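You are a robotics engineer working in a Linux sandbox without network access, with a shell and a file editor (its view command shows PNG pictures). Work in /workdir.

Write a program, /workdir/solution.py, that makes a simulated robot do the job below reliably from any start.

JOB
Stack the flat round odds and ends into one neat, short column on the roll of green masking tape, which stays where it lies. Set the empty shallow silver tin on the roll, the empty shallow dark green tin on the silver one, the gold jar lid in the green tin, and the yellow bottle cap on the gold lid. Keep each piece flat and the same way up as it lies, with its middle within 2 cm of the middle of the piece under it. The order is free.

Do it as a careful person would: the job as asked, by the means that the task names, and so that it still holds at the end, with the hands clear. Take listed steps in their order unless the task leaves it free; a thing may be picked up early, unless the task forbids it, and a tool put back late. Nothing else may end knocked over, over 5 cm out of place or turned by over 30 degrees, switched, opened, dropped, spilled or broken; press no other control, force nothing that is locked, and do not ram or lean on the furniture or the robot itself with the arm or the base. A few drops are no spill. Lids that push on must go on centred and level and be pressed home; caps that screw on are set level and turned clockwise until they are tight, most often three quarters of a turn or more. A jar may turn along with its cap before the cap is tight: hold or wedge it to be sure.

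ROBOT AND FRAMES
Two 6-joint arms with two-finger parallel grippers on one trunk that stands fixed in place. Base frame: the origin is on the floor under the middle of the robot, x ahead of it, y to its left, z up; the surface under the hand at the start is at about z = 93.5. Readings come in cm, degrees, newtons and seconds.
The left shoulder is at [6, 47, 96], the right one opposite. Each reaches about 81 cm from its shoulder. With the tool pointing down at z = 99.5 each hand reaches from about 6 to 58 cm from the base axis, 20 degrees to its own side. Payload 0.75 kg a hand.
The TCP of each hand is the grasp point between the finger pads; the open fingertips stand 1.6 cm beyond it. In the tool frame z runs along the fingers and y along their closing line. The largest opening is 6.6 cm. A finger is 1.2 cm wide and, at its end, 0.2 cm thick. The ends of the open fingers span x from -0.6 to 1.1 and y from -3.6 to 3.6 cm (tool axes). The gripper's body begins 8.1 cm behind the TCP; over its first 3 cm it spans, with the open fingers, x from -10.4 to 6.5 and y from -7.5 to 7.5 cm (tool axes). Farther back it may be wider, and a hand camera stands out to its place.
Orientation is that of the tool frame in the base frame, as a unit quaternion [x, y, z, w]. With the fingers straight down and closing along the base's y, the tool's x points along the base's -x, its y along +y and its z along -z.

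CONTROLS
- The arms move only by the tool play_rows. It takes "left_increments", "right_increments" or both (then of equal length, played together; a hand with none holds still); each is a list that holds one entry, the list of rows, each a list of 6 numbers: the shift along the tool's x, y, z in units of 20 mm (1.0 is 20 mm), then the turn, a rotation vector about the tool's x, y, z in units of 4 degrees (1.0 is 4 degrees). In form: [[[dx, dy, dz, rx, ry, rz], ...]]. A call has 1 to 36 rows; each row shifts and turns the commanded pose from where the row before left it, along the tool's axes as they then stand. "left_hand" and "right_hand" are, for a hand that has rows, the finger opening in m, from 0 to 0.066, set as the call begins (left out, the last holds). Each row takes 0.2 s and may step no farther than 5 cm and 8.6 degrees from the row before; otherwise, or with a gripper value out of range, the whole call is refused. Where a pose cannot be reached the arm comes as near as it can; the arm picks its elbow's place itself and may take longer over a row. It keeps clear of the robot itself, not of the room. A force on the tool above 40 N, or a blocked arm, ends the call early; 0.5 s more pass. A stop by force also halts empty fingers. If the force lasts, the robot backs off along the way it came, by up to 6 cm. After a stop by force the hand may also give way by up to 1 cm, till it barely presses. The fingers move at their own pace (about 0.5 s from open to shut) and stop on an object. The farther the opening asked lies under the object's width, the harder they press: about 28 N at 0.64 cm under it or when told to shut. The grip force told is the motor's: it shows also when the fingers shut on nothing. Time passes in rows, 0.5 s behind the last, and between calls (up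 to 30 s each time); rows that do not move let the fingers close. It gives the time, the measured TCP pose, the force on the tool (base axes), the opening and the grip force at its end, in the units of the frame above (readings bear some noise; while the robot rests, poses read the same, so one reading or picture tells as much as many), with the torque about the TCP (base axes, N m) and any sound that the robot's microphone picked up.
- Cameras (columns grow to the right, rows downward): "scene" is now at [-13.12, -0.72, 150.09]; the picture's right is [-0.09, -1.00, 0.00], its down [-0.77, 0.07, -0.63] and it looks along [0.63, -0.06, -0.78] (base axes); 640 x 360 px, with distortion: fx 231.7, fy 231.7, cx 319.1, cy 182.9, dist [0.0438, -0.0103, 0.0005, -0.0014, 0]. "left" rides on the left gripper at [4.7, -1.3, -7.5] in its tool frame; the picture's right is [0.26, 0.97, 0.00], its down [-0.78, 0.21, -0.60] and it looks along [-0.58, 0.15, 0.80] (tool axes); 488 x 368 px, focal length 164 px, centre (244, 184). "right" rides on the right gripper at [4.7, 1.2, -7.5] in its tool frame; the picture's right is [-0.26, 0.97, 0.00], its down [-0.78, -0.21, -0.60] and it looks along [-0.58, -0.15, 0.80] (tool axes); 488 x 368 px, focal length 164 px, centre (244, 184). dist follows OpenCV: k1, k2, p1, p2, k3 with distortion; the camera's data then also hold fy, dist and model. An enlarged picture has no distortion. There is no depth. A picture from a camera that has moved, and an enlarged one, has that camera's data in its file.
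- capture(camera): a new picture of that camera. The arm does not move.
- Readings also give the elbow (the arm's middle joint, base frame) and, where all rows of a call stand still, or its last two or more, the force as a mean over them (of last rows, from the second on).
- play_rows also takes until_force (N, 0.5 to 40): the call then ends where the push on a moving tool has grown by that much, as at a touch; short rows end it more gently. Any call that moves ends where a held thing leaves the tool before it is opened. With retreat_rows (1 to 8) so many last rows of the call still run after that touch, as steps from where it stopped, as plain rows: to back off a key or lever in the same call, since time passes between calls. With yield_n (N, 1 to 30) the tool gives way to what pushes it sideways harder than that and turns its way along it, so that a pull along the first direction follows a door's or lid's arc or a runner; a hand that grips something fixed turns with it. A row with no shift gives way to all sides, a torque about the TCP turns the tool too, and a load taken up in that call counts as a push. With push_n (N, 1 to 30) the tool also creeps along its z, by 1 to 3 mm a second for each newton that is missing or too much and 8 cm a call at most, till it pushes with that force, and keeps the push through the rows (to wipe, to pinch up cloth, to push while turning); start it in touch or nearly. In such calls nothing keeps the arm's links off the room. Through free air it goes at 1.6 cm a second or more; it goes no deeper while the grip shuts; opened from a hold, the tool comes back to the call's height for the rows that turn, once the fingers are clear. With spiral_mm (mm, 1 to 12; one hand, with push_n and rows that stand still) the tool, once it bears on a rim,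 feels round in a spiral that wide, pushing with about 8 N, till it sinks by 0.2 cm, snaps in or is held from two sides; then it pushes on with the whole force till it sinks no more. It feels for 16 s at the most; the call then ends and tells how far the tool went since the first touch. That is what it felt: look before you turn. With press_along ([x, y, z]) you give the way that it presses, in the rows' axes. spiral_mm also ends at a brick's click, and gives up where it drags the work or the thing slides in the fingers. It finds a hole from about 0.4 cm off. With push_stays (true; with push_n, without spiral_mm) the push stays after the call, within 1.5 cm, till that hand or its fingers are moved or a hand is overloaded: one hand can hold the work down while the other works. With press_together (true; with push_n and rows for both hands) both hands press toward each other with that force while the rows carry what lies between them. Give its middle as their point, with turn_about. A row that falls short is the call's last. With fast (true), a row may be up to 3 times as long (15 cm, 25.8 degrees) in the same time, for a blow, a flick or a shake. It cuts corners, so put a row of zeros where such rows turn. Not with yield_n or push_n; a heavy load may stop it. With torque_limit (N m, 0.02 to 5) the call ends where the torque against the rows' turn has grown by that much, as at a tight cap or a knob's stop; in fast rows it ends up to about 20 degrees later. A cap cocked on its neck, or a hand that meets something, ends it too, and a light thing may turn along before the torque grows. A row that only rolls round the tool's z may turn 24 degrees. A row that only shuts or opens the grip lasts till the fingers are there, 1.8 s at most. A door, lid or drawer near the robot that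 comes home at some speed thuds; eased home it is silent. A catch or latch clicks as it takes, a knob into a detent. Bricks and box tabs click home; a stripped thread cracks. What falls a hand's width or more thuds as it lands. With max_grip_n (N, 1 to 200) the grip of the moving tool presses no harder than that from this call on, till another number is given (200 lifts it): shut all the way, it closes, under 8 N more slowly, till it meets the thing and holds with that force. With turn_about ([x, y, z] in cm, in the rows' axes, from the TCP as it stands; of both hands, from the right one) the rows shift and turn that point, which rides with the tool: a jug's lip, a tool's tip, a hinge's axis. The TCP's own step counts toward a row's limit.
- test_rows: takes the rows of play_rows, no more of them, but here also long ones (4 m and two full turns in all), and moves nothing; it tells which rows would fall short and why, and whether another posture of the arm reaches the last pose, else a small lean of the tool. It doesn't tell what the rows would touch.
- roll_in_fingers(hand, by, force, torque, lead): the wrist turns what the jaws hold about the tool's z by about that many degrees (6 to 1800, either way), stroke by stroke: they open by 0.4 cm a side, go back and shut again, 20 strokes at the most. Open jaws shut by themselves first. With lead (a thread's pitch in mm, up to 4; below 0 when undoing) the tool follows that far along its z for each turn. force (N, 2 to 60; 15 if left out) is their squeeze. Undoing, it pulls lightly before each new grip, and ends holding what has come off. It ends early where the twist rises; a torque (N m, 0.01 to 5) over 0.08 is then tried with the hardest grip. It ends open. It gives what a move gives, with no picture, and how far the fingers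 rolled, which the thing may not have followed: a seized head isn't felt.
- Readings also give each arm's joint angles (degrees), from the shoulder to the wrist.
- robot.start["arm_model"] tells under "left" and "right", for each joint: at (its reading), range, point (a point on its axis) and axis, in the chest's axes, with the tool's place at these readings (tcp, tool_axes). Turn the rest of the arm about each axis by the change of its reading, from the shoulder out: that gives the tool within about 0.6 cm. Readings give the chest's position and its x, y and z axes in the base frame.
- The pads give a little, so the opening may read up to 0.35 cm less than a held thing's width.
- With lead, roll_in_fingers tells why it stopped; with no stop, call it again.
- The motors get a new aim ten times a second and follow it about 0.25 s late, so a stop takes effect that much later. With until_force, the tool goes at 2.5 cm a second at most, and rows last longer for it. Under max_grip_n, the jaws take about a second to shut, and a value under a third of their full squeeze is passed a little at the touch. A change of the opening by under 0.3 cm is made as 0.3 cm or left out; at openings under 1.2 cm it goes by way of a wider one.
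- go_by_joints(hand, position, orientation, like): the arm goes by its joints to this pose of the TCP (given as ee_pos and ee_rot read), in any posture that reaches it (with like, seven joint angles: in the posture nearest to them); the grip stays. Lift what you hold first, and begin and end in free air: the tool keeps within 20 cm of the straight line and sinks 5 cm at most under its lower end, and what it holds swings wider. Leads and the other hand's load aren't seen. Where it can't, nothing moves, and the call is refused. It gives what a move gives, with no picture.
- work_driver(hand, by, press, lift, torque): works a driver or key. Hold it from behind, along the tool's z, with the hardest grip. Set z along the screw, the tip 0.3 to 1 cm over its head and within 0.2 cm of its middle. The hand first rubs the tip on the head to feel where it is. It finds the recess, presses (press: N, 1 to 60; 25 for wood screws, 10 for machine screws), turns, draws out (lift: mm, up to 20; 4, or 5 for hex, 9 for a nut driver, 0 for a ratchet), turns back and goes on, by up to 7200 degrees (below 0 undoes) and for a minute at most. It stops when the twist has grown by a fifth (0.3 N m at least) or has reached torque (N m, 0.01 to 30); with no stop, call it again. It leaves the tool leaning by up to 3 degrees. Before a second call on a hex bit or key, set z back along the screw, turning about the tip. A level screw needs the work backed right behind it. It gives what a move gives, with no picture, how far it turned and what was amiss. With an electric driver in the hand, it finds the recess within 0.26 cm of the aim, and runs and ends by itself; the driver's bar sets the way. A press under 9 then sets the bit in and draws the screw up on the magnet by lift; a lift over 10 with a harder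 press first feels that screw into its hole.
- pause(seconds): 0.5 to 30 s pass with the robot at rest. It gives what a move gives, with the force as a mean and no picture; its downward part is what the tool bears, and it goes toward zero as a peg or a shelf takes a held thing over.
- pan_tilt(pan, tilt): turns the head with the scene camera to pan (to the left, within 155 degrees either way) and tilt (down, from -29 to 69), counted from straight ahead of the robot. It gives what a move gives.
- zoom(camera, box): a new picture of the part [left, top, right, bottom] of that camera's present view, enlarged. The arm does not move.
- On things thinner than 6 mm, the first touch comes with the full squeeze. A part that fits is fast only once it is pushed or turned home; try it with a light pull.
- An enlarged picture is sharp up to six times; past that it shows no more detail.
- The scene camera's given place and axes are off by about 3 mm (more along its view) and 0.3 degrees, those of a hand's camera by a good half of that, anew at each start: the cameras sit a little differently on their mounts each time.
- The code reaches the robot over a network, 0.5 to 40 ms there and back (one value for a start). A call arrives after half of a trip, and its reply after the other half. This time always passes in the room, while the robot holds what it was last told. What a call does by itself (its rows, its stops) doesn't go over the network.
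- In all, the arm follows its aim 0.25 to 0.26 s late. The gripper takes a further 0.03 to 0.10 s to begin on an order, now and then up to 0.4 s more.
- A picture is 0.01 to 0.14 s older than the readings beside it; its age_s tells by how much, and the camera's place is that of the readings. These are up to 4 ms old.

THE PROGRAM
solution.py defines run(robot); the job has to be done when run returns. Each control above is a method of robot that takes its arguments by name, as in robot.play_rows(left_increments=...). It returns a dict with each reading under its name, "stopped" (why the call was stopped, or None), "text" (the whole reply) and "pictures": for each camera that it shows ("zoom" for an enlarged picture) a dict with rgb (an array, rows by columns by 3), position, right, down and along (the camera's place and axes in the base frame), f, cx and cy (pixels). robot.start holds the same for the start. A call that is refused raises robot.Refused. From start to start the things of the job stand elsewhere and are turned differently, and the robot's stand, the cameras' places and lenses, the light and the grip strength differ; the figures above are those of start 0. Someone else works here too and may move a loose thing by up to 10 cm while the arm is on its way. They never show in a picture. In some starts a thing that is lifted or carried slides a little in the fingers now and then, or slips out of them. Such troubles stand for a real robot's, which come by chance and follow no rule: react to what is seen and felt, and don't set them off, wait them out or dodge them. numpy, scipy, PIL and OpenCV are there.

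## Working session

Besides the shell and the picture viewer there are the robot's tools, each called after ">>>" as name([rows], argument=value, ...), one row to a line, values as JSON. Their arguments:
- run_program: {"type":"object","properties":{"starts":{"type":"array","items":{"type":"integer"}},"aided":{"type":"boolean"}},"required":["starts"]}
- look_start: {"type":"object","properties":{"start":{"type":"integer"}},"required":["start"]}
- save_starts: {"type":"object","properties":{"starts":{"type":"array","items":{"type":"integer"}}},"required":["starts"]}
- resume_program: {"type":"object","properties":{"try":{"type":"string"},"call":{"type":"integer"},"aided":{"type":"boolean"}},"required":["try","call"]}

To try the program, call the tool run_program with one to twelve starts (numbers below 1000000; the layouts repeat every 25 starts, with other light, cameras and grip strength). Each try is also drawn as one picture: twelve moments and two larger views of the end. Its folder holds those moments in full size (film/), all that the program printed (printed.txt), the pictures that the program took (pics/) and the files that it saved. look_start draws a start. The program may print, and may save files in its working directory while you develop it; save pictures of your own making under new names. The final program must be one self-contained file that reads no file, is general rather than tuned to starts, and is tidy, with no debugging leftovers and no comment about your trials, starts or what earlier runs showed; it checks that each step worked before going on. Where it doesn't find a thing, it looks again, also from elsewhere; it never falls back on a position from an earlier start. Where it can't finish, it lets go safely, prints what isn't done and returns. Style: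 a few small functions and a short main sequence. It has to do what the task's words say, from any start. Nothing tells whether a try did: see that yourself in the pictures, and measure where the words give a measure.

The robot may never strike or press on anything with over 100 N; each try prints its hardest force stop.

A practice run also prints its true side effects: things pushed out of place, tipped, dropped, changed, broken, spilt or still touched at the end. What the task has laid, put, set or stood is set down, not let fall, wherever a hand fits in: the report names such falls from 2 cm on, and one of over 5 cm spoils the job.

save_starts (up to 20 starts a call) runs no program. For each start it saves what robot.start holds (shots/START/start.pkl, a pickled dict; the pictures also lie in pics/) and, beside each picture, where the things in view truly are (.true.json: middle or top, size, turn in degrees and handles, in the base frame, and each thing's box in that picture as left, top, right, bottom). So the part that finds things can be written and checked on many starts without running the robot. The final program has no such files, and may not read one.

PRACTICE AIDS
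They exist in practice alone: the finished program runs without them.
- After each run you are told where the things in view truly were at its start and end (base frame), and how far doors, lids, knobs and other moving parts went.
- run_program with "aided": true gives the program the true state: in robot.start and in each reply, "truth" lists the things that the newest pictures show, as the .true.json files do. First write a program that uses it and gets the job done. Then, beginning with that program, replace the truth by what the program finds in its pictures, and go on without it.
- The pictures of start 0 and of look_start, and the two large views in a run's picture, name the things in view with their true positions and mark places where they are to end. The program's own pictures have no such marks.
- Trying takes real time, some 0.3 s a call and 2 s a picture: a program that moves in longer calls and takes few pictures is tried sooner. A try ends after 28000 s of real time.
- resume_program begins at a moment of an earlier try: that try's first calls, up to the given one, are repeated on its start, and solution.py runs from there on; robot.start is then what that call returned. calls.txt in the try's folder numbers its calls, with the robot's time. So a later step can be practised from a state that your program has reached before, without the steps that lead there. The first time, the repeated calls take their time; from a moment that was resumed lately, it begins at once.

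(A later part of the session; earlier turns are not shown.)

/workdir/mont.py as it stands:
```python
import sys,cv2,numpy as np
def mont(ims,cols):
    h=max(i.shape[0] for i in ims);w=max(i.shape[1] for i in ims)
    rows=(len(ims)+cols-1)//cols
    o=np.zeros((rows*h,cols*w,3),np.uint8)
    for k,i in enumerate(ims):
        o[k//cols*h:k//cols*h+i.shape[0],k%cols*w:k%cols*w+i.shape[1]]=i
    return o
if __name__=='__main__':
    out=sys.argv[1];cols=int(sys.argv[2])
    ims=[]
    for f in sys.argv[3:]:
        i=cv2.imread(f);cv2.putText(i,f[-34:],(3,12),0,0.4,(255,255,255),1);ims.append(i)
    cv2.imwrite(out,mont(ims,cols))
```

>>> run_program(starts=[0,4,11,21], aided=true)

```text
start 0: the program ran to its end; ended at 74 s after 88 calls; force stops 0; side effects: none; picture: runs/004_start0/film.png
truly, at the start (base frame, cm): tin of key leads middle [39.4, 30.5, 94.5], turned 86.0 degrees; masking tape middle [47.0, 5.0, 94.7], turned -90.0 degrees; green tin middle [34.0, -17.5, 94.5], turned -65.0 degrees; lid middle [38.0, 13.0, 94.2], turned -90.0 degrees; lid middle [38.0, -3.0, 94.1], turned -90.0 degrees; loose bare key middle [55.5, -12.3, 97.3], turned -90.0 degrees; kitchen scale tare button middle [58.4, 27.5, 95.4], slid to -0.0 (shut 0.0, open 0.2); mixing cup middle [62.0, 16.0, 97.8], turned -90.0 degrees; loose bare key middle [58.8, -12.3, 97.3], turned -90.0 degrees; key cradle middle [58.8, -13.5, 95.1], turned -90.0 degrees; loose bare key middle [62.1, -12.3, 97.3], turned -90.0 degrees; glue pot switch middle [66.4, -1.7, 98.2], turned to -14.0 degrees (shut -14.0, open 14.0); kitchen scale middle [67.0, 33.0, 94.4], turned -90.0 degrees
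truly, at the end (base frame, cm): tin of key leads middle [33.3, 32.8, 94.5], turned 87.0 degrees; masking tape middle [47.0, 5.0, 94.7], turned -90.0 degrees; green tin middle [34.0, -17.5, 94.5], turned -65.0 degrees; lid middle [38.0, 13.0, 94.2], turned -90.0 degrees; lid middle [38.0, -3.0, 94.1], turned -90.0 degrees; polishing rag middle [41.2, 59.5, 93.8], its own corners [[30.1, 68.2, 93.8], [32.8, 48.5, 94.1], [52.3, 51.1, 93.9], [49.9, 70.5, 93.8]], 100% lying open; sanding block middle [60.0, 53.0, 95.0], turned -10.0 degrees; white keytop middle [65.0, -48.5, 95.6], turned -90.0 degrees; white keytop middle [65.0, -45.0, 95.6], turned -90.0 degrees; white keytop middle [65.0, -52.0, 95.6], turned -90.0 degrees; white keytop middle [65.0, -55.5, 95.6], turned -90.0 degrees; white keytop middle [65.0, -59.0, 95.6], turned -90.0 degrees; kitchen scale tare button middle [58.4, 27.5, 95.4], slid to -0.0 (shut 0.0, open 0.2); white keytop middle [65.0, -62.5, 95.6], turned -90.0 degrees; keytop rack middle [64.7, -59.0, 95.0], turned -90.0 degrees; white keytop middle [65.0, -66.0, 95.6], turned -90.0 degrees
truly, parts that move: kitchen scale tare button slides from 0 (shut) to 2 (open) mm: -0 at the start, -0 to -0 on the way, -0 at the end; glue pot switch turns from -14 (shut) to 14 (open) degrees: -14 at the start, -14 to -14 on the way, -14 at the end
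.05 0.59] [-0.1 -0.5 -0.1] [-7.8, 12.4, -1.2] None
   step [-0.01 -0.05 -0.59] err [ 0.   -0.15  0.18] [-0.3 -0.2 -0.2] [-3.8, 5.6, 2.9] None
left cap 35 5
   step [ 0.    0.15 -3.18] err [ 0.01 -0.2   0.21] [-0.5  0.1 -0.2] [-0.3, -1.9, 5.6] None
   step [-0.01  0.2  -0.21] err [ 0.    0.04 -0.21] [ 0.   0.1 -0.2] [1.5, -3.1, 5.9] None
   step [ 0.   -0.04  0.21] err [ 0.09  0.11 -0.26] [ 0.3 -0.1  0.3] [-2.8, 5.1, -0.2] None
   step [0. 0. 4.] err [-0.23  0.03 -1.8 ] [ 1.7  1.  -0. ] [-3.4, 3.2, -7.4] None
right green 0 10
   step [  0.21  32.36 -14.01] err [-0.5  -0.53 -0.03] [-1.  -0.3 -0.3] [-7.7, -10.9, -3.6] None
   step [0.5  0.53 0.03] err [-0.21  0.08 -0.01] [-0.3 -0.2  0.5] [-8.9, -10.5, -3.8] None
   step [ 0.21 -0.08  0.01] err [ 0.12  0.27 -0.04] [ 0.2 -0.1  0.2] [-4.7, -5.5, -0.7] None
right green 0 5.5
   step [-0.12 -0.27 -4.46] err [0.02 0.06 0.37] [ 0.7 -0.5  0.2] [0.7, 1.5, 5.9] None
   step [-0.02 -0.06 -0.37] err [-0.03  0.02 -0.24] [-0.1  0.3 -0.1] [-7.3, -8.0, -2.6] None
   step [ 0.03 -0.02  0.24] err [-0.03  0.01 -0.26] [-0.3  0.4 -0.1] [-1.6, -2.4, -1.3] None
   step [0. 0. 4.] err [ 0.06  0.   -1.16] [-1.1  0.9 -0.1] [-0.8, -1.0, -6.8] None
right green 35 8
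   step [-0.03 -0.01 -0.08] err [ 0.28 -0.02  0.41] [ 0.1  0.  -0.4] [8.2, 10.3, 2.8] None
   step [-0.28  0.02 -0.41] err [ 0.   -0.02  0.07] [-0.  -0.3 -0.1] [9.1, 10.2, 3.1] None
   step [-0.    0.02 -0.07] err [-0.12  0.01  0.05] [ 0.  -0.3  0.4] [5.5, 9.1, 0.1] None
right green 35 5
   step [ 0.12 -0.01 -3.05] err [-0.07  0.01  1.22] [ 1.3 -0.6  0.1] [0.8, 1.6, 7.2] None
   step [ 0.07 -0.01 -1.22] err [0.1  0.01 0.03] [ 0.3 -0.1 -0.3] [-1.0, -0.7, 5.4] None
   step [-0.1  -0.01 -0.03] err [ 0.05 -0.06 -0.25] [-0.2  0.1 -0.1] [1.3, 2.6, 5.4] None
   step [0. 0. 4.] err [ 0.   -0.05 -1.56] [-1.8  0.8  0. ] [0.5, 1.6, -8.5] None
right cap 35 8
   step [ 7.14 11.58  0.81] err [-0.45 -0.11  1.57] [ 1.2 -0.6  0. ] [-10.2, -12.1, -5.6] None
   step [ 0.45  0.11 -1.57] err [0.02 0.05 0.04] [0.2 0.2 0.3] [-9.5, -11.2, -1.9] None
   step [-0.02 -0.05 -0.04] err [0.33 0.03 0.  ] [-0.2 -0.3 -0.4] [-4.8, -8.2, -2.3] None
right cap 35 5
   step [-0.33 -0.03 -3.  ] err [0.09 0.12 0.52] [ 0.5 -0.1  0. ] [2.0, 1.8, 6.4] None
   step [-0.09 -0.12 -0.52] err [ 0.05 -0.05 -0.12] [ 0.  -0.2  0. ] [2.1, 0.7, 6.0] None
   step [-0.05  0.05  0.12] err [ 0.03 -0.04 -0.15] [-0.  -0.1 -0. ] [-3.0, -5.1, 0.9] None
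   step [0. 0. 4.] err [-0.11  0.03 -2.09] [-1.8  1.3 -0. ] [-0.3, -0.7, -7.6] None

start 4: the program ran to its end; ended at 81 s after 97 calls; force stops 0; side effects: none; picture: runs/004_start4/film.png
truly, at the start (base frame, cm): tin of key leads middle [44.5, 18.9, 94.5], turned 81.0 degrees; masking tape middle [42.0, 0.0, 94.7], turned -90.0 degrees; green tin middle [27.1, -18.5, 94.5], turned 85.0 degrees; lid middle [33.0, 8.0, 94.2], turned -90.0 degrees; lid middle [33.0, -8.0, 94.1], turned -90.0 degrees; loose bare key middle [50.5, -17.3, 97.3], turned -90.0 degrees; loose bare key middle [53.8, -17.3, 97.3], turned -90.0 degrees; mixing cup middle [57.0, 11.0, 97.8], turned -90.0 degrees; kitchen scale tare button middle [53.4, 22.5, 95.4], slid to -0.0 (shut 0.0, open 0.2); key cradle middle [53.8, -18.5, 95.1], turned -90.0 degrees; loose bare key middle [57.1, -17.3, 97.3], turned -90.0 degrees; glue pot switch middle [61.4, -6.7, 98.2], turned to -14.0 degrees (shut -14.0, open 14.0); kitchen scale middle [62.0, 28.0, 94.4], turned -90.0 degrees
truly, at the end (base frame, cm): tin of key leads middle [44.5, 18.9, 94.5], turned 81.0 degrees; masking tape middle [42.0, 0.0, 94.7], turned -90.0 degrees; green tin middle [27.1, -18.5, 94.5], turned 85.0 degrees; lid middle [33.0, 8.0, 94.2], turned -90.0 degrees; lid middle [33.0, -8.0, 94.1], turned -90.0 degrees; polishing rag middle [36.2, 54.5, 93.8], its own corners [[25.1, 63.2, 93.8], [27.8, 43.5, 94.1], [47.3, 46.1, 93.9], [45.0, 65.4, 93.8]], 100% lying open; sanding block middle [55.0, 48.0, 95.0], turned -10.0 degrees; white keytop middle [60.0, -50.0, 95.6], turned -90.0 degrees; white keytop middle [60.0, -53.5, 95.6], turned -90.0 degrees; white keytop middle [60.0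, -57.0, 95.6], turned -90.0 degrees; white keytop middle [60.0, -60.5, 95.6], turned -90.0 degrees; white keytop middle [60.0, -64.0, 95.6], turned -90.0 degrees; white keytop middle [60.0, -67.5, 95.6], turned -90.0 degrees; loose bare key middle [50.5, -17.3, 97.3], turned -90.0 degrees; kitchen scale tare button middle [53.4, 22.5, 95.4], slid to -0.0 (shut 0.0, open 0.2); keytop rack middle [59.7, -64.0, 95.0], turned -90.0 degrees
truly, parts that move: kitchen scale tare button slides from 0 (shut) to 2 (open) mm: -0 at the start, -0 to -0 on the way, -0 at the end; glue pot switch turns from -14 (shut) to 14 (open) degrees: -14 at the start, -14 to -14 on the way, -14 at the end; jacket thermometer needle turns from 0 (shut) to 270 (open) degrees: 0 at the start, 0 to 0 on the way, 0 at the end
4  0.43 -0.29] err [-0.17  0.   -0.09] [-0.3 -0.3  0.6] [-7.7, -12.0, -4.5] None
   step [ 0.17 -0.    0.09] err [ 0.09  0.11 -0.03] [0.3 0.3 0. ] [-7.9, -12.0, -4.7] None
right green 0 5.5
   step [-0.09 -0.11 -4.47] err [0.24 0.41 0.5 ] [ 0.8 -0.1  0. ] [0.9, 1.8, 6.7] None
   step [-0.24 -0.41 -0.5 ] err [ 0.04 -0.09 -0.3 ] [-0.4 -0.1  0. ] [2.8, 2.0, 6.1] None
   step [-0.04  0.09  0.3 ] err [-0.01 -0.11 -0.32] [-0.4  0.   0. ] [-0.9, -0.7, 0.4] None
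   step [0. 0. 4.] err [-0.09 -0.08 -1.3 ] [-1.3  0.9 -0.1] [-0.6, 2.3, -10.0] None
right green 35 8
   step [0.1  0.19 0.12] err [0.16 0.17 0.76] [ 0.3 -0.2 -0.1] [8.8, 12.4, 4.3] None
   step [-0.16 -0.17 -0.76] err [0.04 0.02 0.09] [ 0.4 -0.5  0.3] [5.2, 12.4, 4.5] None
   step [-0.04 -0.02 -0.09] err [ 0.06 -0.14  0.01] [ 0.2 -0.2 -0.3] [4.8, 5.0, -2.9] None
right green 35 5
   step [-0.06  0.14 -3.01] err [-0.12  0.06  0.99] [ 1.1 -0.2  0.4] [-1.2, 1.4, 7.7] None
   step [ 0.12 -0.06 -0.99] err [0.02 0.01 0.04] [ 0.4  0.  -0.2] [0.2, 0.6, 8.5] None
   step [-0.02 -0.01 -0.04] err [ 0.02 -0.07 -0.17] [-0.   0.1 -0.3] [-0.6, -5.0, 1.3] None
   step [0. 0. 4.] err [ 0.02 -0.04 -1.56] [-2.1  0.6 -0. ] [0.5, 1.2, -9.9] None
right cap 0 10
   step [9.4  7.99 2.73] err [-0.13  0.08  1.36] [ 1.3 -0.7 -0. ] [-12.3, -16.4, -9.9] None
   step [ 0.13 -0.08 -1.36] err [0.05 0.11 0.63] [0.5 0.1 0.2] [2.0, 3.2, 7.8] None
   step [-0.05 -0.11 -0.63] err [ 0.02 -0.08 -0.52] [-0.4  0.2  0.2] [5.1, 7.3, 7.5] None
right cap 0 5.5
   step [-0.02  0.08 -3.98] err [ 0.1  -0.01 -0.1 ] [-0.3 -0.  -0.2] [4.7, 7.0, 5.6] None
   step [-0.1   0.01  0.1 ] err [ 0.08 -0.03 -0.21] [-0.3 -0.  -0.2] [2.4, 3.7, 2.3] None
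   step [-0.08  0.03  0.21] err [ 0.07 -0.03 -0.21] [-0.3  0.1 -0.2] [-0.2, -1.1, -0.6] None
   step [0. 0. 4.] err [-0.15 -0.03 -0.62] [-0.4  0.6  0.1] [-6.1, -7.8, -8.7] None
right cap 35 8
   step [ 0.08  0.06 -0.67] err [ 0.07  0.1  -0.04] [-0.6  0.5  0.1] [12.4, 13.5, 2.0] None
   step [-0.07 -0.1   0.04] err [ 0.    0.05 -0.06] [ 0.4 -0.3  0.1] [10.9, 14.4, 2.0] None
   step [ 0.   -0.05  0.06] err [-0.09 -0.08 -0.16] [0.  0.  0.1] [5.0, 5.9, -5.6] None
right cap 35 5
   step [ 0.09  0.08 -2.84] err [-0.05  0.04  1.88] [ 1.5 -1.   0.2] [1.1, 1.4, 7.6] None
   step [ 0.05 -0.04 -1.88] err [0.03 0.   0.16] [ 0.3 -0.3 -0.3] [0.7, 0.1, 6.7] None
   step [-0.03  0.   -0.16] err [ 0.05  0.   -0.13] [ 0.1 -0.2 -0.2] [1.1, -0.8, 5.2] None
   step [0. 0. 4.] err [-0.15 -0.09 -2.39] [-2.4  1.5  0.2] [-1.7, 1.0, -9.6] None

start 11: the program ran to its end; ended at 81 s after 97 calls; force stops 0; side effects: none; picture: runs/004_start11/film.png
truly, at the start (base frame, cm): tin of key leads middle [33.4, 19.1, 94.5], turned -1.0 degrees; masking tape middle [42.0, 0.0, 94.7], turned -90.0 degrees; green tin middle [39.1, -28.9, 94.5], turned 128.0 degrees; lid middle [33.0, 8.0, 94.2], turned -90.0 degrees; lid middle [33.0, -8.0, 94.1], turned -90.0 degrees; loose bare key middle [50.5, -17.3, 97.3], turned -90.0 degrees; loose bare key middle [53.8, -17.3, 97.3], turned -90.0 degrees; key cradle middle [53.8, -18.5, 95.1], turned -90.0 degrees; loose bare key middle [57.1, -17.3, 97.3], turned -90.0 degrees; kitchen scale tare button middle [53.4, 22.5, 95.4], slid to -0.0 (shut 0.0, open 0.2); mixing cup middle [57.0, 11.0, 97.8], turned -90.0 degrees; glue pot switch middle [61.4, -6.7, 98.2], turned to -14.0 degrees (shut -14.0, open 14.0); kitchen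 scale middle [62.0, 28.0, 94.4], turned -90.0 degrees; jar of glue pearls middle [68.4, 11.3, 98.9], turned -121.0 degrees; electric glue pot middle [70.7, -5.0, 99.7], turned -90.0 degrees; white keytop middle [60.0, -50.0, 95.6], turned -90.0 degrees
truly, at the end (base frame, cm): tin of key leads middle [33.4, 19.1, 94.5], turned -1.0 degrees; masking tape middle [42.0, 0.0, 94.7], turned -90.0 degrees; green tin middle [39.1, -28.9, 94.5], turned 128.0 degrees; lid middle [33.0, 8.0, 94.2], turned -90.0 degrees; lid middle [33.0, -8.0, 94.1], turned -90.0 degrees; polishing rag middle [36.2, 54.5, 93.8], its own corners [[25.1, 63.2, 93.8], [27.8, 43.5, 94.1], [47.3, 46.1, 93.9], [44.9, 65.5, 93.8]], 100% lying open; sanding block middle [55.0, 48.0, 95.0], turned -10.0 degrees; white keytop middle [60.0, -50.0, 95.6], turned -90.0 degrees; white keytop middle [60.0, -53.5, 95.6], turned -90.0 degrees; white keytop middle [60.0, -57.0, 95.6], turned -90.0 degrees; white keytop middle [60.0, -60.5, 95.6], turned -90.0 degrees; white keytop middle [60.0, -64.0, 95.6], turned -90.0 degrees; loose bare key middle [50.5, -17.3, 97.3], turned -90.0 degrees; white keytop middle [60.0, -67.5, 95.6], turned -90.0 degrees; kitchen scale tare button middle [53.4, 22.5, 95.4], slid to -0.0 (shut 0.0, open 0.2); keytop rack middle [59.7, -64.0, 95.0], turned -90.0 degrees
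truly, parts that move: kitchen scale tare button slides from 0 (shut) to 2 (open) mm: -0 at the start, -0 to -0 on the way, -0 at the end; glue pot switch turns from -14 (shut) to 14 (open) degrees: -14 at the start, -14 to -14 on the way, -14 at the end; jacket thermometer needle turns from 0 (shut) to 270 (open) degrees: 0 at the start, 0 to 0 on the way, 0 at the end
06  0.01] [-0.2 -0.1 -0.1] [-10.9, -8.3, -4.9] None
   step [ 0.01 -0.06 -0.01] err [ 0.03  0.15 -0.02] [ 0.  -0.1  0.2] [-11.5, -7.8, -4.3] None
right green 0 5.5
   step [-0.03 -0.15 -4.48] err [0.16 0.23 0.3 ] [ 0.7 -0.5  0.3] [0.7, 1.1, 6.6] None
   step [-0.16 -0.23 -0.3 ] err [ 0.08  0.15 -0.1 ] [ 0.4 -0.   0.3] [-0.2, 0.2, 4.5] None
   step [-0.08 -0.15  0.1 ] err [ 0.05 -0.   -0.11] [-0.1 -0.  -0.1] [-0.5, 0.9, 3.0] None
   step [0. 0. 4.] err [-0.15 -0.13 -1.2 ] [-1.2  1.5 -0.2] [-2.3, -2.3, -6.6] None
right green 35 8
   step [ 0.1   0.13 -0.19] err [0.14 0.07 0.27] [-0.1  0.3  0.1] [11.0, 6.9, 1.9] None
   step [-0.14 -0.07 -0.27] err [ 0.01 -0.   -0.06] [-0.1  0.1 -0. ] [11.7, 7.9, 1.7] None
   step [-0.01  0.    0.06] err [ 0.02 -0.   -0.02] [ 0.2 -0.3  0. ] [12.0, 9.1, 2.7] None
right green 35 5
   step [-0.02  0.   -2.98] err [-0.06 -0.14  1.27] [ 0.7 -1.4 -0.1] [-0.2, -0.9, 5.7] None
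   step [ 0.06  0.14 -1.27] err [ 0.07  0.05 -0.05] [ 0.  -0.3 -0. ] [-0.8, -0.2, 6.4] None
   step [-0.07 -0.05  0.05] err [-0.07  0.13 -0.18] [ 0.3  0.4 -0. ] [-2.1, -1.9, 0.8] None
   step [0. 0. 4.] err [-0.09 -0.21 -1.59] [-1.3  1.6 -0.2] [3.6, 0.8, -8.2] None
right cap 0 10
   step [-3.83 17.12  2.77] err [ 0.08 -0.19  1.52] [ 0.8 -1.5 -0.4] [-10.4, -15.4, -8.3] None
   step [-0.08  0.19 -1.52] err [0.09 0.24 0.21] [-0.1 -0.2  0.4] [-0.5, 1.1, 4.9] None
   step [-0.09 -0.24 -0.21] err [-0.06  0.16 -0.52] [-0.7  0.3  0.4] [5.0, 6.1, 6.1] None
right cap 0 5.5
   step [ 0.06 -0.16 -3.98] err [ 0.11  0.12 -0.52] [-0.1  0.5 -0.1] [7.6, 11.2, 5.3] None
   step [-0.11 -0.12  0.52] err [ 0.11  0.04 -0.62] [-0.3  0.4 -0.1] [10.2, 13.6, -0.1] None
   step [-0.11 -0.04  0.62] err [-0.15  0.   -0.51] [-0.7  0.6 -0.1] [6.0, 8.1, -4.9] None
   step [0. 0. 4.] err [-0.07 -0.28 -0.11] [-0.3 -0.  -0.1] [1.2, 1.4, -7.4] None
right cap 35 8
   step [ 0.22  0.28 -0.88] err [-0.03 -0.01  0.73] [ 0.4 -0.3  0. ] [9.8, 13.9, 2.5] None
   step [ 0.03  0.01 -0.73] err [-0.11 -0.03  0.39] [ 0.7 -0.4  0. ] [6.4, 10.3, 2.5] None
   step [ 0.11  0.03 -0.39] err [-0.19 -0.1   0.33] [ 0.5 -0.3 -0.1] [-0.9, 1.2, -1.6] None
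right cap 35 5
   step [ 0.19  0.1  -3.33] err [-0.03  0.06  1.07] [ 0.7 -0.5  0.6] [-0.4, 0.7, 7.0] None
   step [ 0.03 -0.06 -1.07] err [ 0.15 -0.01 -0.18] [-0.1  0.2 -0.5] [-0.5, -2.1, 4.7] None
   step [-0.15  0.01  0.18] err [ 0.11  0.01 -0.23] [-0.3  0.1 -0.3] [0.3, -0.4, 3.8] None
   step [0. 0. 4.] err [-0.16  0.04 -1.92] [-1.6  1.2  0.3] [1.6, 2.5, -8.6] None

start 21: the program ran to its end; ended at 75 s after 88 calls; force stops 0; side effects: none; picture: runs/004_start21/film.png
truly, at the start (base frame, cm): tin of key leads middle [44.7, 28.7, 94.5], turned 127.0 degrees; masking tape middle [47.0, 5.0, 94.7], turned -90.0 degrees; green tin middle [44.3, -13.6, 94.5], turned 81.0 degrees; lid middle [38.0, 13.0, 94.2], turned -90.0 degrees; lid middle [38.0, -3.0, 94.1], turned -90.0 degrees; loose bare key middle [55.5, -12.3, 97.3], turned -90.0 degrees; kitchen scale tare button middle [58.4, 27.5, 95.4], slid to -0.0 (shut 0.0, open 0.2); loose bare key middle [58.8, -12.3, 97.3], turned -90.0 degrees; mixing cup middle [62.0, 16.0, 97.8], turned -90.0 degrees; key cradle middle [58.8, -13.5, 95.1], turned -90.0 degrees; loose bare key middle [62.1, -12.3, 97.3], turned -90.0 degrees; glue pot switch middle [66.4, -1.7, 98.2], turned to -14.0 degrees (shut -14.0, open 14.0); kitchen scale middle [67.0, 33.0, 94.4], turned -90.0 degrees; jar of glue pearls middle [72.0, 17.8, 98.9], turned -103.0 degrees
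truly, at the end (base frame, cm): tin of key leads middle [44.7, 28.7, 94.5], turned 127.0 degrees; masking tape middle [47.0, 5.0, 94.7], turned -90.0 degrees; green tin middle [44.3, -13.6, 94.5], turned 81.0 degrees; lid middle [38.0, 13.0, 94.2], turned -90.0 degrees; lid middle [38.0, -3.0, 94.1], turned -90.0 degrees; polishing rag middle [41.2, 59.5, 93.8], its own corners [[30.1, 68.2, 93.8], [32.8, 48.5, 94.1], [52.3, 51.1, 93.9], [49.9, 70.5, 93.8]], 100% lying open; sanding block middle [60.0, 53.0, 95.0], turned -10.0 degrees; white keytop middle [65.0, -48.5, 95.6], turned -90.0 degrees; white keytop middle [65.0, -45.0, 95.6], turned -90.0 degrees; white keytop middle [65.0, -52.0, 95.6], turned -90.0 degrees; white keytop middle [65.0, -55.5, 95.6], turned -90.0 degrees; white keytop middle [65.0, -59.0, 95.6], turned -90.0 degrees; kitchen scale tare button middle [58.4, 27.5, 95.4], slid to -0.0 (shut 0.0, open 0.2); white keytop middle [65.0, -62.5, 95.6], turned -90.0 degrees; keytop rack middle [64.7, -59.0, 95.0], turned -90.0 degrees; white keytop middle [65.0, -66.0, 95.6], turned -90.0 degrees
truly, parts that move: kitchen scale tare button slides from 0 (shut) to 2 (open) mm: -0 at the start, -0 to -0 on the way, -0 at the end; glue pot switch turns from -14 (shut) to 14 (open) degrees: -14 at the start, -14 to -14 on the way, -14 at the end
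.5 -0.6 -0.2] [-3.9, 7.6, 1.4] None
   step [ 0.07  0.05 -0.73] err [-0.09 -0.19  0.25] [-0.4 -0.1 -0.2] [0.8, -2.6, 6.9] None
left cap 35 5
   step [ 0.09  0.19 -3.25] err [-0.05  0.01 -0.03] [-0.2  0.  -0.1] [0.8, -4.1, 5.8] None
   step [ 0.05 -0.01  0.03] err [-0.05  0.07 -0.16] [-0.2  0.1  0.1] [-0.7, 0.2, 4.3] None
   step [ 0.05 -0.07  0.16] err [ 0.01  0.12 -0.47] [ 0.6  0.3 -0. ] [-10.7, 16.1, -4.0] None
   step [0. 0. 4.] err [ 0.11 -0.11 -1.53] [1.2 0.7 0. ] [-4.6, 5.6, -8.3] None
right green 0 10
   step [ 10.81  36.58 -14.02] err [-0.54 -0.46 -0.17] [-0.9 -0.1 -0.4] [-16.0, -18.6, -9.5] None
   step [0.54 0.46 0.17] err [-0.1   0.1   0.01] [-0.1 -0.1  0.4] [-16.7, -16.8, -9.9] None
   step [ 0.1  -0.1  -0.01] err [0.04 0.15 0.08] [ 0.2 -0.2  0.3] [-17.6, -17.4, -10.7] None
right green 0 5.5
   step [-0.04 -0.15 -4.58] err [ 0.12  0.09 -0.88] [-0.9  0.9 -0.1] [13.8, 13.4, 5.6] None
   step [-0.12 -0.09  0.88] err [ 0.02  0.1  -0.86] [-0.5  0.8 -0.1] [15.6, 16.7, 4.1] None
   step [-0.02 -0.1   0.86] err [ 0.04 -0.06  0.11] [ 0.  -0.4 -0.1] [18.7, 18.9, 5.2] None
   step [0. 0. 4.] err [-0.19 -0.17  0.65] [ 0.6 -0.6 -0.1] [-8.9, -8.2, -8.3] None
right green 35 8
   step [ 0.15  0.23 -2.26] err [ 0.17 -0.07 -0.29] [-0.6  0.9  0.2] [12.2, 11.9, 1.7] None
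   step [-0.17  0.07  0.29] err [ 0.05 -0.02 -0.05] [ 0.1 -0.3  0.2] [12.1, 11.8, 2.1] None
   step [-0.05  0.02  0.05] err [-0.02  0.07 -0.04] [ 0.2 -0.2  0.1] [8.8, 9.0, -1.8] None
right green 35 5
   step [ 0.02 -0.07 -2.96] err [-0.11  0.01  1.68] [ 1.2 -0.8 -0.3] [2.8, 2.1, 5.3] None
   step [ 0.11 -0.01 -1.68] err [-0.1   0.05  0.3 ] [ 0.6 -0.3  0. ] [1.3, 1.2, 5.4] None
   step [ 0.1  -0.05 -0.3 ] err [-0.1  -0.05 -0.46] [-0.5  0.4  0.1] [-8.0, -8.8, -3.3] None
   step [0. 0. 4.] err [ 0.14  0.08 -1.92] [-1.7  1.3  0. ] [-0.3, 0.5, -8.0] None
right cap 35 8
   step [-3.45  7.25  1.38] err [-0.05 -0.34  1.79] [ 1.3 -1.5 -0.2] [-8.5, -11.9, -4.3] None
   step [ 0.05  0.34 -1.79] err [-0.04  0.07  0.14] [-0.   0.1  0.2] [-10.1, -13.0, -4.2] None
   step [ 0.04 -0.07 -0.14] err [0.03 0.13 0.05] [ 0.1 -0.2  0.2] [3.3, 3.3, 5.8] None
right cap 35 5
   step [-0.03 -0.13 -3.05] err [ 0.01 -0.04  0.39] [ 0.2 -0.  -0.2] [1.9, 1.0, 5.6] None
   step [-0.01  0.04 -0.39] err [ 0.06 -0.01 -0.09] [ 0.2 -0.  -0.2] [1.8, 1.5, 6.7] None
   step [-0.06  0.01  0.09] err [ 0.   -0.02 -0.21] [ 0.1 -0.1  0.2] [2.4, 3.1, 5.5] None
   step [0. 0. 4.] err [-0.1   0.07 -1.89] [-1.7  1.4  0.3] [-1.6, -1.8, -7.4] None
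```

```bash
cd /workdir; ls runs runs/*4_start0; cat runs/*4_start0/printed.txt
```

```text
runs:
003_start0
004_start0
004_start11
004_start21
004_start4

runs/004_start0:
calls.txt
film
film.png
log.pkl
pics
printed.txt
solution.py
left silver 0 10
   step [  6.78 -20.34 -13.94] err [-0.53  0.53  0.44] [ 0.3 -0.6  0.5] [-10.6, 7.7, -4.1] None
   step [ 0.53 -0.53 -0.44] err [ 0.08 -0.06 -0.02] [ 0.4 -0.3  0.2] [-11.7, 7.7, -5.0] None
   step [-0.08  0.06  0.02] err [ 0.06 -0.27  0.02] [-0.4  0.1 -0.5] [-10.6, 6.1, -5.4] None
left silver 0 5.5
   step [-0.06  0.27 -4.52] err [ 0.02 -0.13  0.36] [-0.6 -0.3 -0.2] [-0.3, -0.4, 6.2] None
   step [-0.02  0.13 -0.36] err [-0.    0.    0.03] [-0.1 -0.2  0.1] [0.6, 0.0, 6.1] None
   step [ 0.   -0.   -0.03] err [ 0.01  0.   -0.12] [ 0.1 -0.   0.1] [-2.6, 1.4, 2.2] None
   step [0. 0. 4.] err [-0.04  0.02 -1.11] [1.1 1.5 0.1] [-3.3, 2.1, -7.1] None
left silver 35 8
   step [ 0.03 -0.02 -0.27] err [ 0.23 -0.02 -0.01] [0.3 0.3 0.1] [12.1, -7.3, 2.2] None
   step [-0.23  0.02  0.01] err [ 0.07  0.02 -0.01] [-0.  -0.3  0.1] [11.5, -7.7, 3.1] None
   step [-0.07 -0.02  0.01] err [-0.04  0.01 -0.1 ] [-0.  -0.3  0.1] [8.6, -5.9, -2.4] None
left silver 35 5
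   step [ 0.04 -0.01 -2.9 ] err [-0.06 -0.01  1.34] [-0.9 -1.2  0. ] [0.0, 0.2, 7.2] None
   step [ 0.06  0.01 -1.34] err [-0.01 -0.2   0.05] [-0.3  0.  -0.4] [-0.8, -0.3, 7.3] None
   step [ 0.01  0.2  -0.05] err [ 0.08  0.   -0.09] [0.2 0.1 0. ] [-0.6, 1.8, 3.6] None
   step [0. 0. 4.] err [-0.32  0.28 -1.74] [1.3 1.7 0.3] [2.7, -1.2, -9.3] None
left lid 0 10
   step [  0.79 -13.84   2.83] err [0.11 0.23 1.41] [-0.9 -1.5  0.3] [-12.3, 13.8, -6.8] None
   step [-0.11 -0.23 -1.41] err [ 0.08 -0.14  0.21] [-0.1  0.   0.1] [-10.6, 12.2, -6.1] None
   step [-0.08  0.14 -0.21] err [ 0.1  -0.17 -0.02] [-0.1  0.  -0. ] [4.7, -4.1, 6.6] None
left lid 0 5.5
   step [-0.1   0.17 -4.48] err [-0.03 -0.12 -0.23] [ 0.1  0.3 -0.4] [4.8, -6.4, 3.9] None
   step [0.03 0.12 0.23] err [ 0.   -0.06 -0.28] [ 0.4  0.1 -0.4] [2.2, -1.5, 0.8] None
   step [0.   0.06 0.28] err [-0.04 -0.05 -0.35] [ 0.5  0.2 -0.2] [9.8, -9.9, 3.4] None
   step [0. 0. 4.] err [-0.18  0.15 -0.95] [0.9 1.  0.2] [0.4, -0.2, -7.3] None
left lid 35 8
   step [ 0.22 -0.1  -0.2 ] err [ 0.03 -0.01  0.46] [-0.3  0.   0.2] [10.5, -12.8, 1.7] None
   step [-0.03  0.01 -0.46] err [0.12 0.05 0.25] [-0.4 -0.6  0.1] [10.6, -9.2, 2.4] None
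   step [-0.12 -0.05 -0.25] err [0.02 0.04 0.16] [-0.4 -0.5  0.1] [5.5, -5.9, -1.2] None
left lid 35 5
   step [-0.02 -0.04 -3.16] err [-0.16  0.03  1.32] [-0.8 -1.  -0.2] [0.5, -0.4, 5.9] None
   step [ 0.16 -0.03 -1.32] err [-0.11 -0.1  -0.03] [ 0.   0.3 -0. ] [-0.6, 0.9, 5.1] None
   step [0.11 0.1  0.03] err [ 0.04  0.02 -0.13] [0.  0.4 0.2] [-1.6, 0.5, 3.8] None
   step [0. 0. 4.] err [-0.14  0.16 -2.2 ] [ 1.4  1.3 -0.1] [1.5, -1.8, -8.3] None
left tape 35 8
   step [ 9.1  -8.18  2.33] err [-0.19 -0.03  2.1 ] [-0.9 -1.2 -0.5] [-13.5, 13.1, -6.8] None
   step [ 0.19  0.03 -2.1 ] err [ 0.18 -0.18  0.56] [-0.4 -0.5  0. ] [1.1, -2.4, 6.1] None
   step [-0.18  0.18 -0.56] err [ 0.07  0.03 -0.21] [0.2 0.1 0.4] [2.7, -2.4, 6.8] None
left tape 35 5
   step [-0.07 -0.03 -2.79] err [ 0.04 -0.04  0.28] [ 0.1 -0.  -0. ] [1.5, -0.9, 5.0] None
   step [-0.04  0.04 -0.28] err [-0.01  0.05 -0.43] [-0.3 -0.  -0.1] [-3.5, 3.8, 1.2] None
   step [ 0.01 -0.05  0.43] err [-0.09  0.16 -0.44] [ 0.1  0.5 -0.1] [-11.9, 11.9, -4.3] None
   step [0. 0. 4.] err [ 0.05 -0.17 -1.15] [0.9 0.7 0.4] [-4.9, 5.8, -6.2] None
left cap 35 8
   step [-8.96 -7.99 -0.41] err [0.04 0.25 0.95] [-0.2 -0.6  0.2] [-7.8, 12.4, -5.3] None
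   step [-0.04 -0.25 -0.95] err [0.01 0.05 0.59] [-0.1 -0.5 -0.1] [-7.8, 12.4, -1.2] None
   step [-0.01 -0.05 -0.59] err [ 0.   -0.15  0.18] [-0.3 -0.2 -0.2] [-3.8, 5.6, 2.9] None
left cap 35 5
   step [ 0.    0.15 -3.18] err [ 0.01 -0.2   0.21] [-0.5  0.1 -0.2] [-0.3, -1.9, 5.6] None
   step [-0.01  0.2  -0.21] err [ 0.    0.04 -0.21] [ 0.   0.1 -0.2] [1.5, -3.1, 5.9] None
   step [ 0.   -0.04  0.21] err [ 0.09  0.11 -0.26] [ 0.3 -0.1  0.3] [-2.8, 5.1, -0.2] None
   step [0. 0. 4.] err [-0.23  0.03 -1.8 ] [ 1.7  1.  -0. ] [-3.4, 3.2, -7.4] None
right green 0 10
   step [  0.21  32.36 -14.01] err [-0.5  -0.53 -0.03] [-1.  -0.3 -0.3] [-7.7, -10.9, -3.6] None
   step [0.5  0.53 0.03] err [-0.21  0.08 -0.01] [-0.3 -0.2  0.5] [-8.9, -10.5, -3.8] None
   step [ 0.21 -0.08  0.01] err [ 0.12  0.27 -0.04] [ 0.2 -0.1  0.2] [-4.7, -5.5, -0.7] None
right green 0 5.5
   step [-0.12 -0.27 -4.46] err [0.02 0.06 0.37] [ 0.7 -0.5  0.2] [0.7, 1.5, 5.9] None
   step [-0.02 -0.06 -0.37] err [-0.03  0.02 -0.24] [-0.1  0.3 -0.1] [-7.3, -8.0, -2.6] None
   step [ 0.03 -0.02  0.24] err [-0.03  0.01 -0.26] [-0.3  0.4 -0.1] [-1.6, -2.4, -1.3] None
   step [0. 0. 4.] err [ 0.06  0.   -1.16] [-1.1  0.9 -0.1] [-0.8, -1.0, -6.8] None
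right green 35 8
   step [-0.03 -0.01 -0.08] err [ 0.28 -0.02  0.41] [ 0.1  0.  -0.4] [8.2, 10.3, 2.8] None
   step [-0.28  0.02 -0.41] err [ 0.   -0.02  0.07] [-0.  -0.3 -0.1] [9.1, 10.2, 3.1] None
   step [-0.    0.02 -0.07] err [-0.12  0.01  0.05] [ 0.  -0.3  0.4] [5.5, 9.1, 0.1] None
right green 35 5
   step [ 0.12 -0.01 -3.05] err [-0.07  0.01  1.22] [ 1.3 -0.6  0.1] [0.8, 1.6, 7.2] None
   step [ 0.07 -0.01 -1.22] err [0.1  0.01 0.03] [ 0.3 -0.1 -0.3] [-1.0, -0.7, 5.4] None
   step [-0.1  -0.01 -0.03] err [ 0.05 -0.06 -0.25] [-0.2  0.1 -0.1] [1.3, 2.6, 5.4] None
   step [0. 0. 4.] err [ 0.   -0.05 -1.56] [-1.8  0.8  0. ] [0.5, 1.6, -8.5] None
right cap 35 8
   step [ 7.14 11.58  0.81] err [-0.45 -0.11  1.57] [ 1.2 -0.6  0. ] [-10.2, -12.1, -5.6] None
   step [ 0.45  0.11 -1.57] err [0.02 0.05 0.04] [0.2 0.2 0.3] [-9.5, -11.2, -1.9] None
   step [-0.02 -0.05 -0.04] err [0.33 0.03 0.  ] [-0.2 -0.3 -0.4] [-4.8, -8.2, -2.3] None
right cap 35 5
   step [-0.33 -0.03 -3.  ] err [0.09 0.12 0.52] [ 0.5 -0.1  0. ] [2.0, 1.8, 6.4] None
   step [-0.09 -0.12 -0.52] err [ 0.05 -0.05 -0.12] [ 0.  -0.2  0. ] [2.1, 0.7, 6.0] None
   step [-0.05  0.05  0.12] err [ 0.03 -0.04 -0.15] [-0.  -0.1 -0. ] [-3.0, -5.1, 0.9] None
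   step [0. 0. 4.] err [-0.11  0.03 -2.09] [-1.8  1.3 -0. ] [-0.3, -0.7, -7.6] None
```

```bash
cd /workdir; ls runs/004_start21/pics | tr '\n' ' '; python3 mont.py view/a.png 4 $(ls runs/004_start21/pics/*left.png | tail -n +2) $(ls runs/004_start21/pics/*right.png | tail -n +2)
```

```text
000_left.json 000_left.png 000_right.json 000_right.png 000_scene.json 000_scene.png 004_scene.json 004_scene.png 005_zoom.json 005_zoom.png 010_left.json 010_left.png 014_left.json 014_left.png 020_left.json 020_left.png 024_left.json 024_left.png 030_left.json 030_left.png 034_left.json 034_left.png 040_left.json 040_left.png 045_left.json 045_left.png 050_left.json 050_left.png 055_left.json 055_left.png 061_left.json 061_left.png 065_left.json 065_left.png 073_right.json 073_right.png 077_right.json 077_right.png 083_right.json 083_right.png 087_right.json 087_right.png 093_right.json 093_right.png 097_right.json 097_right.png 
```

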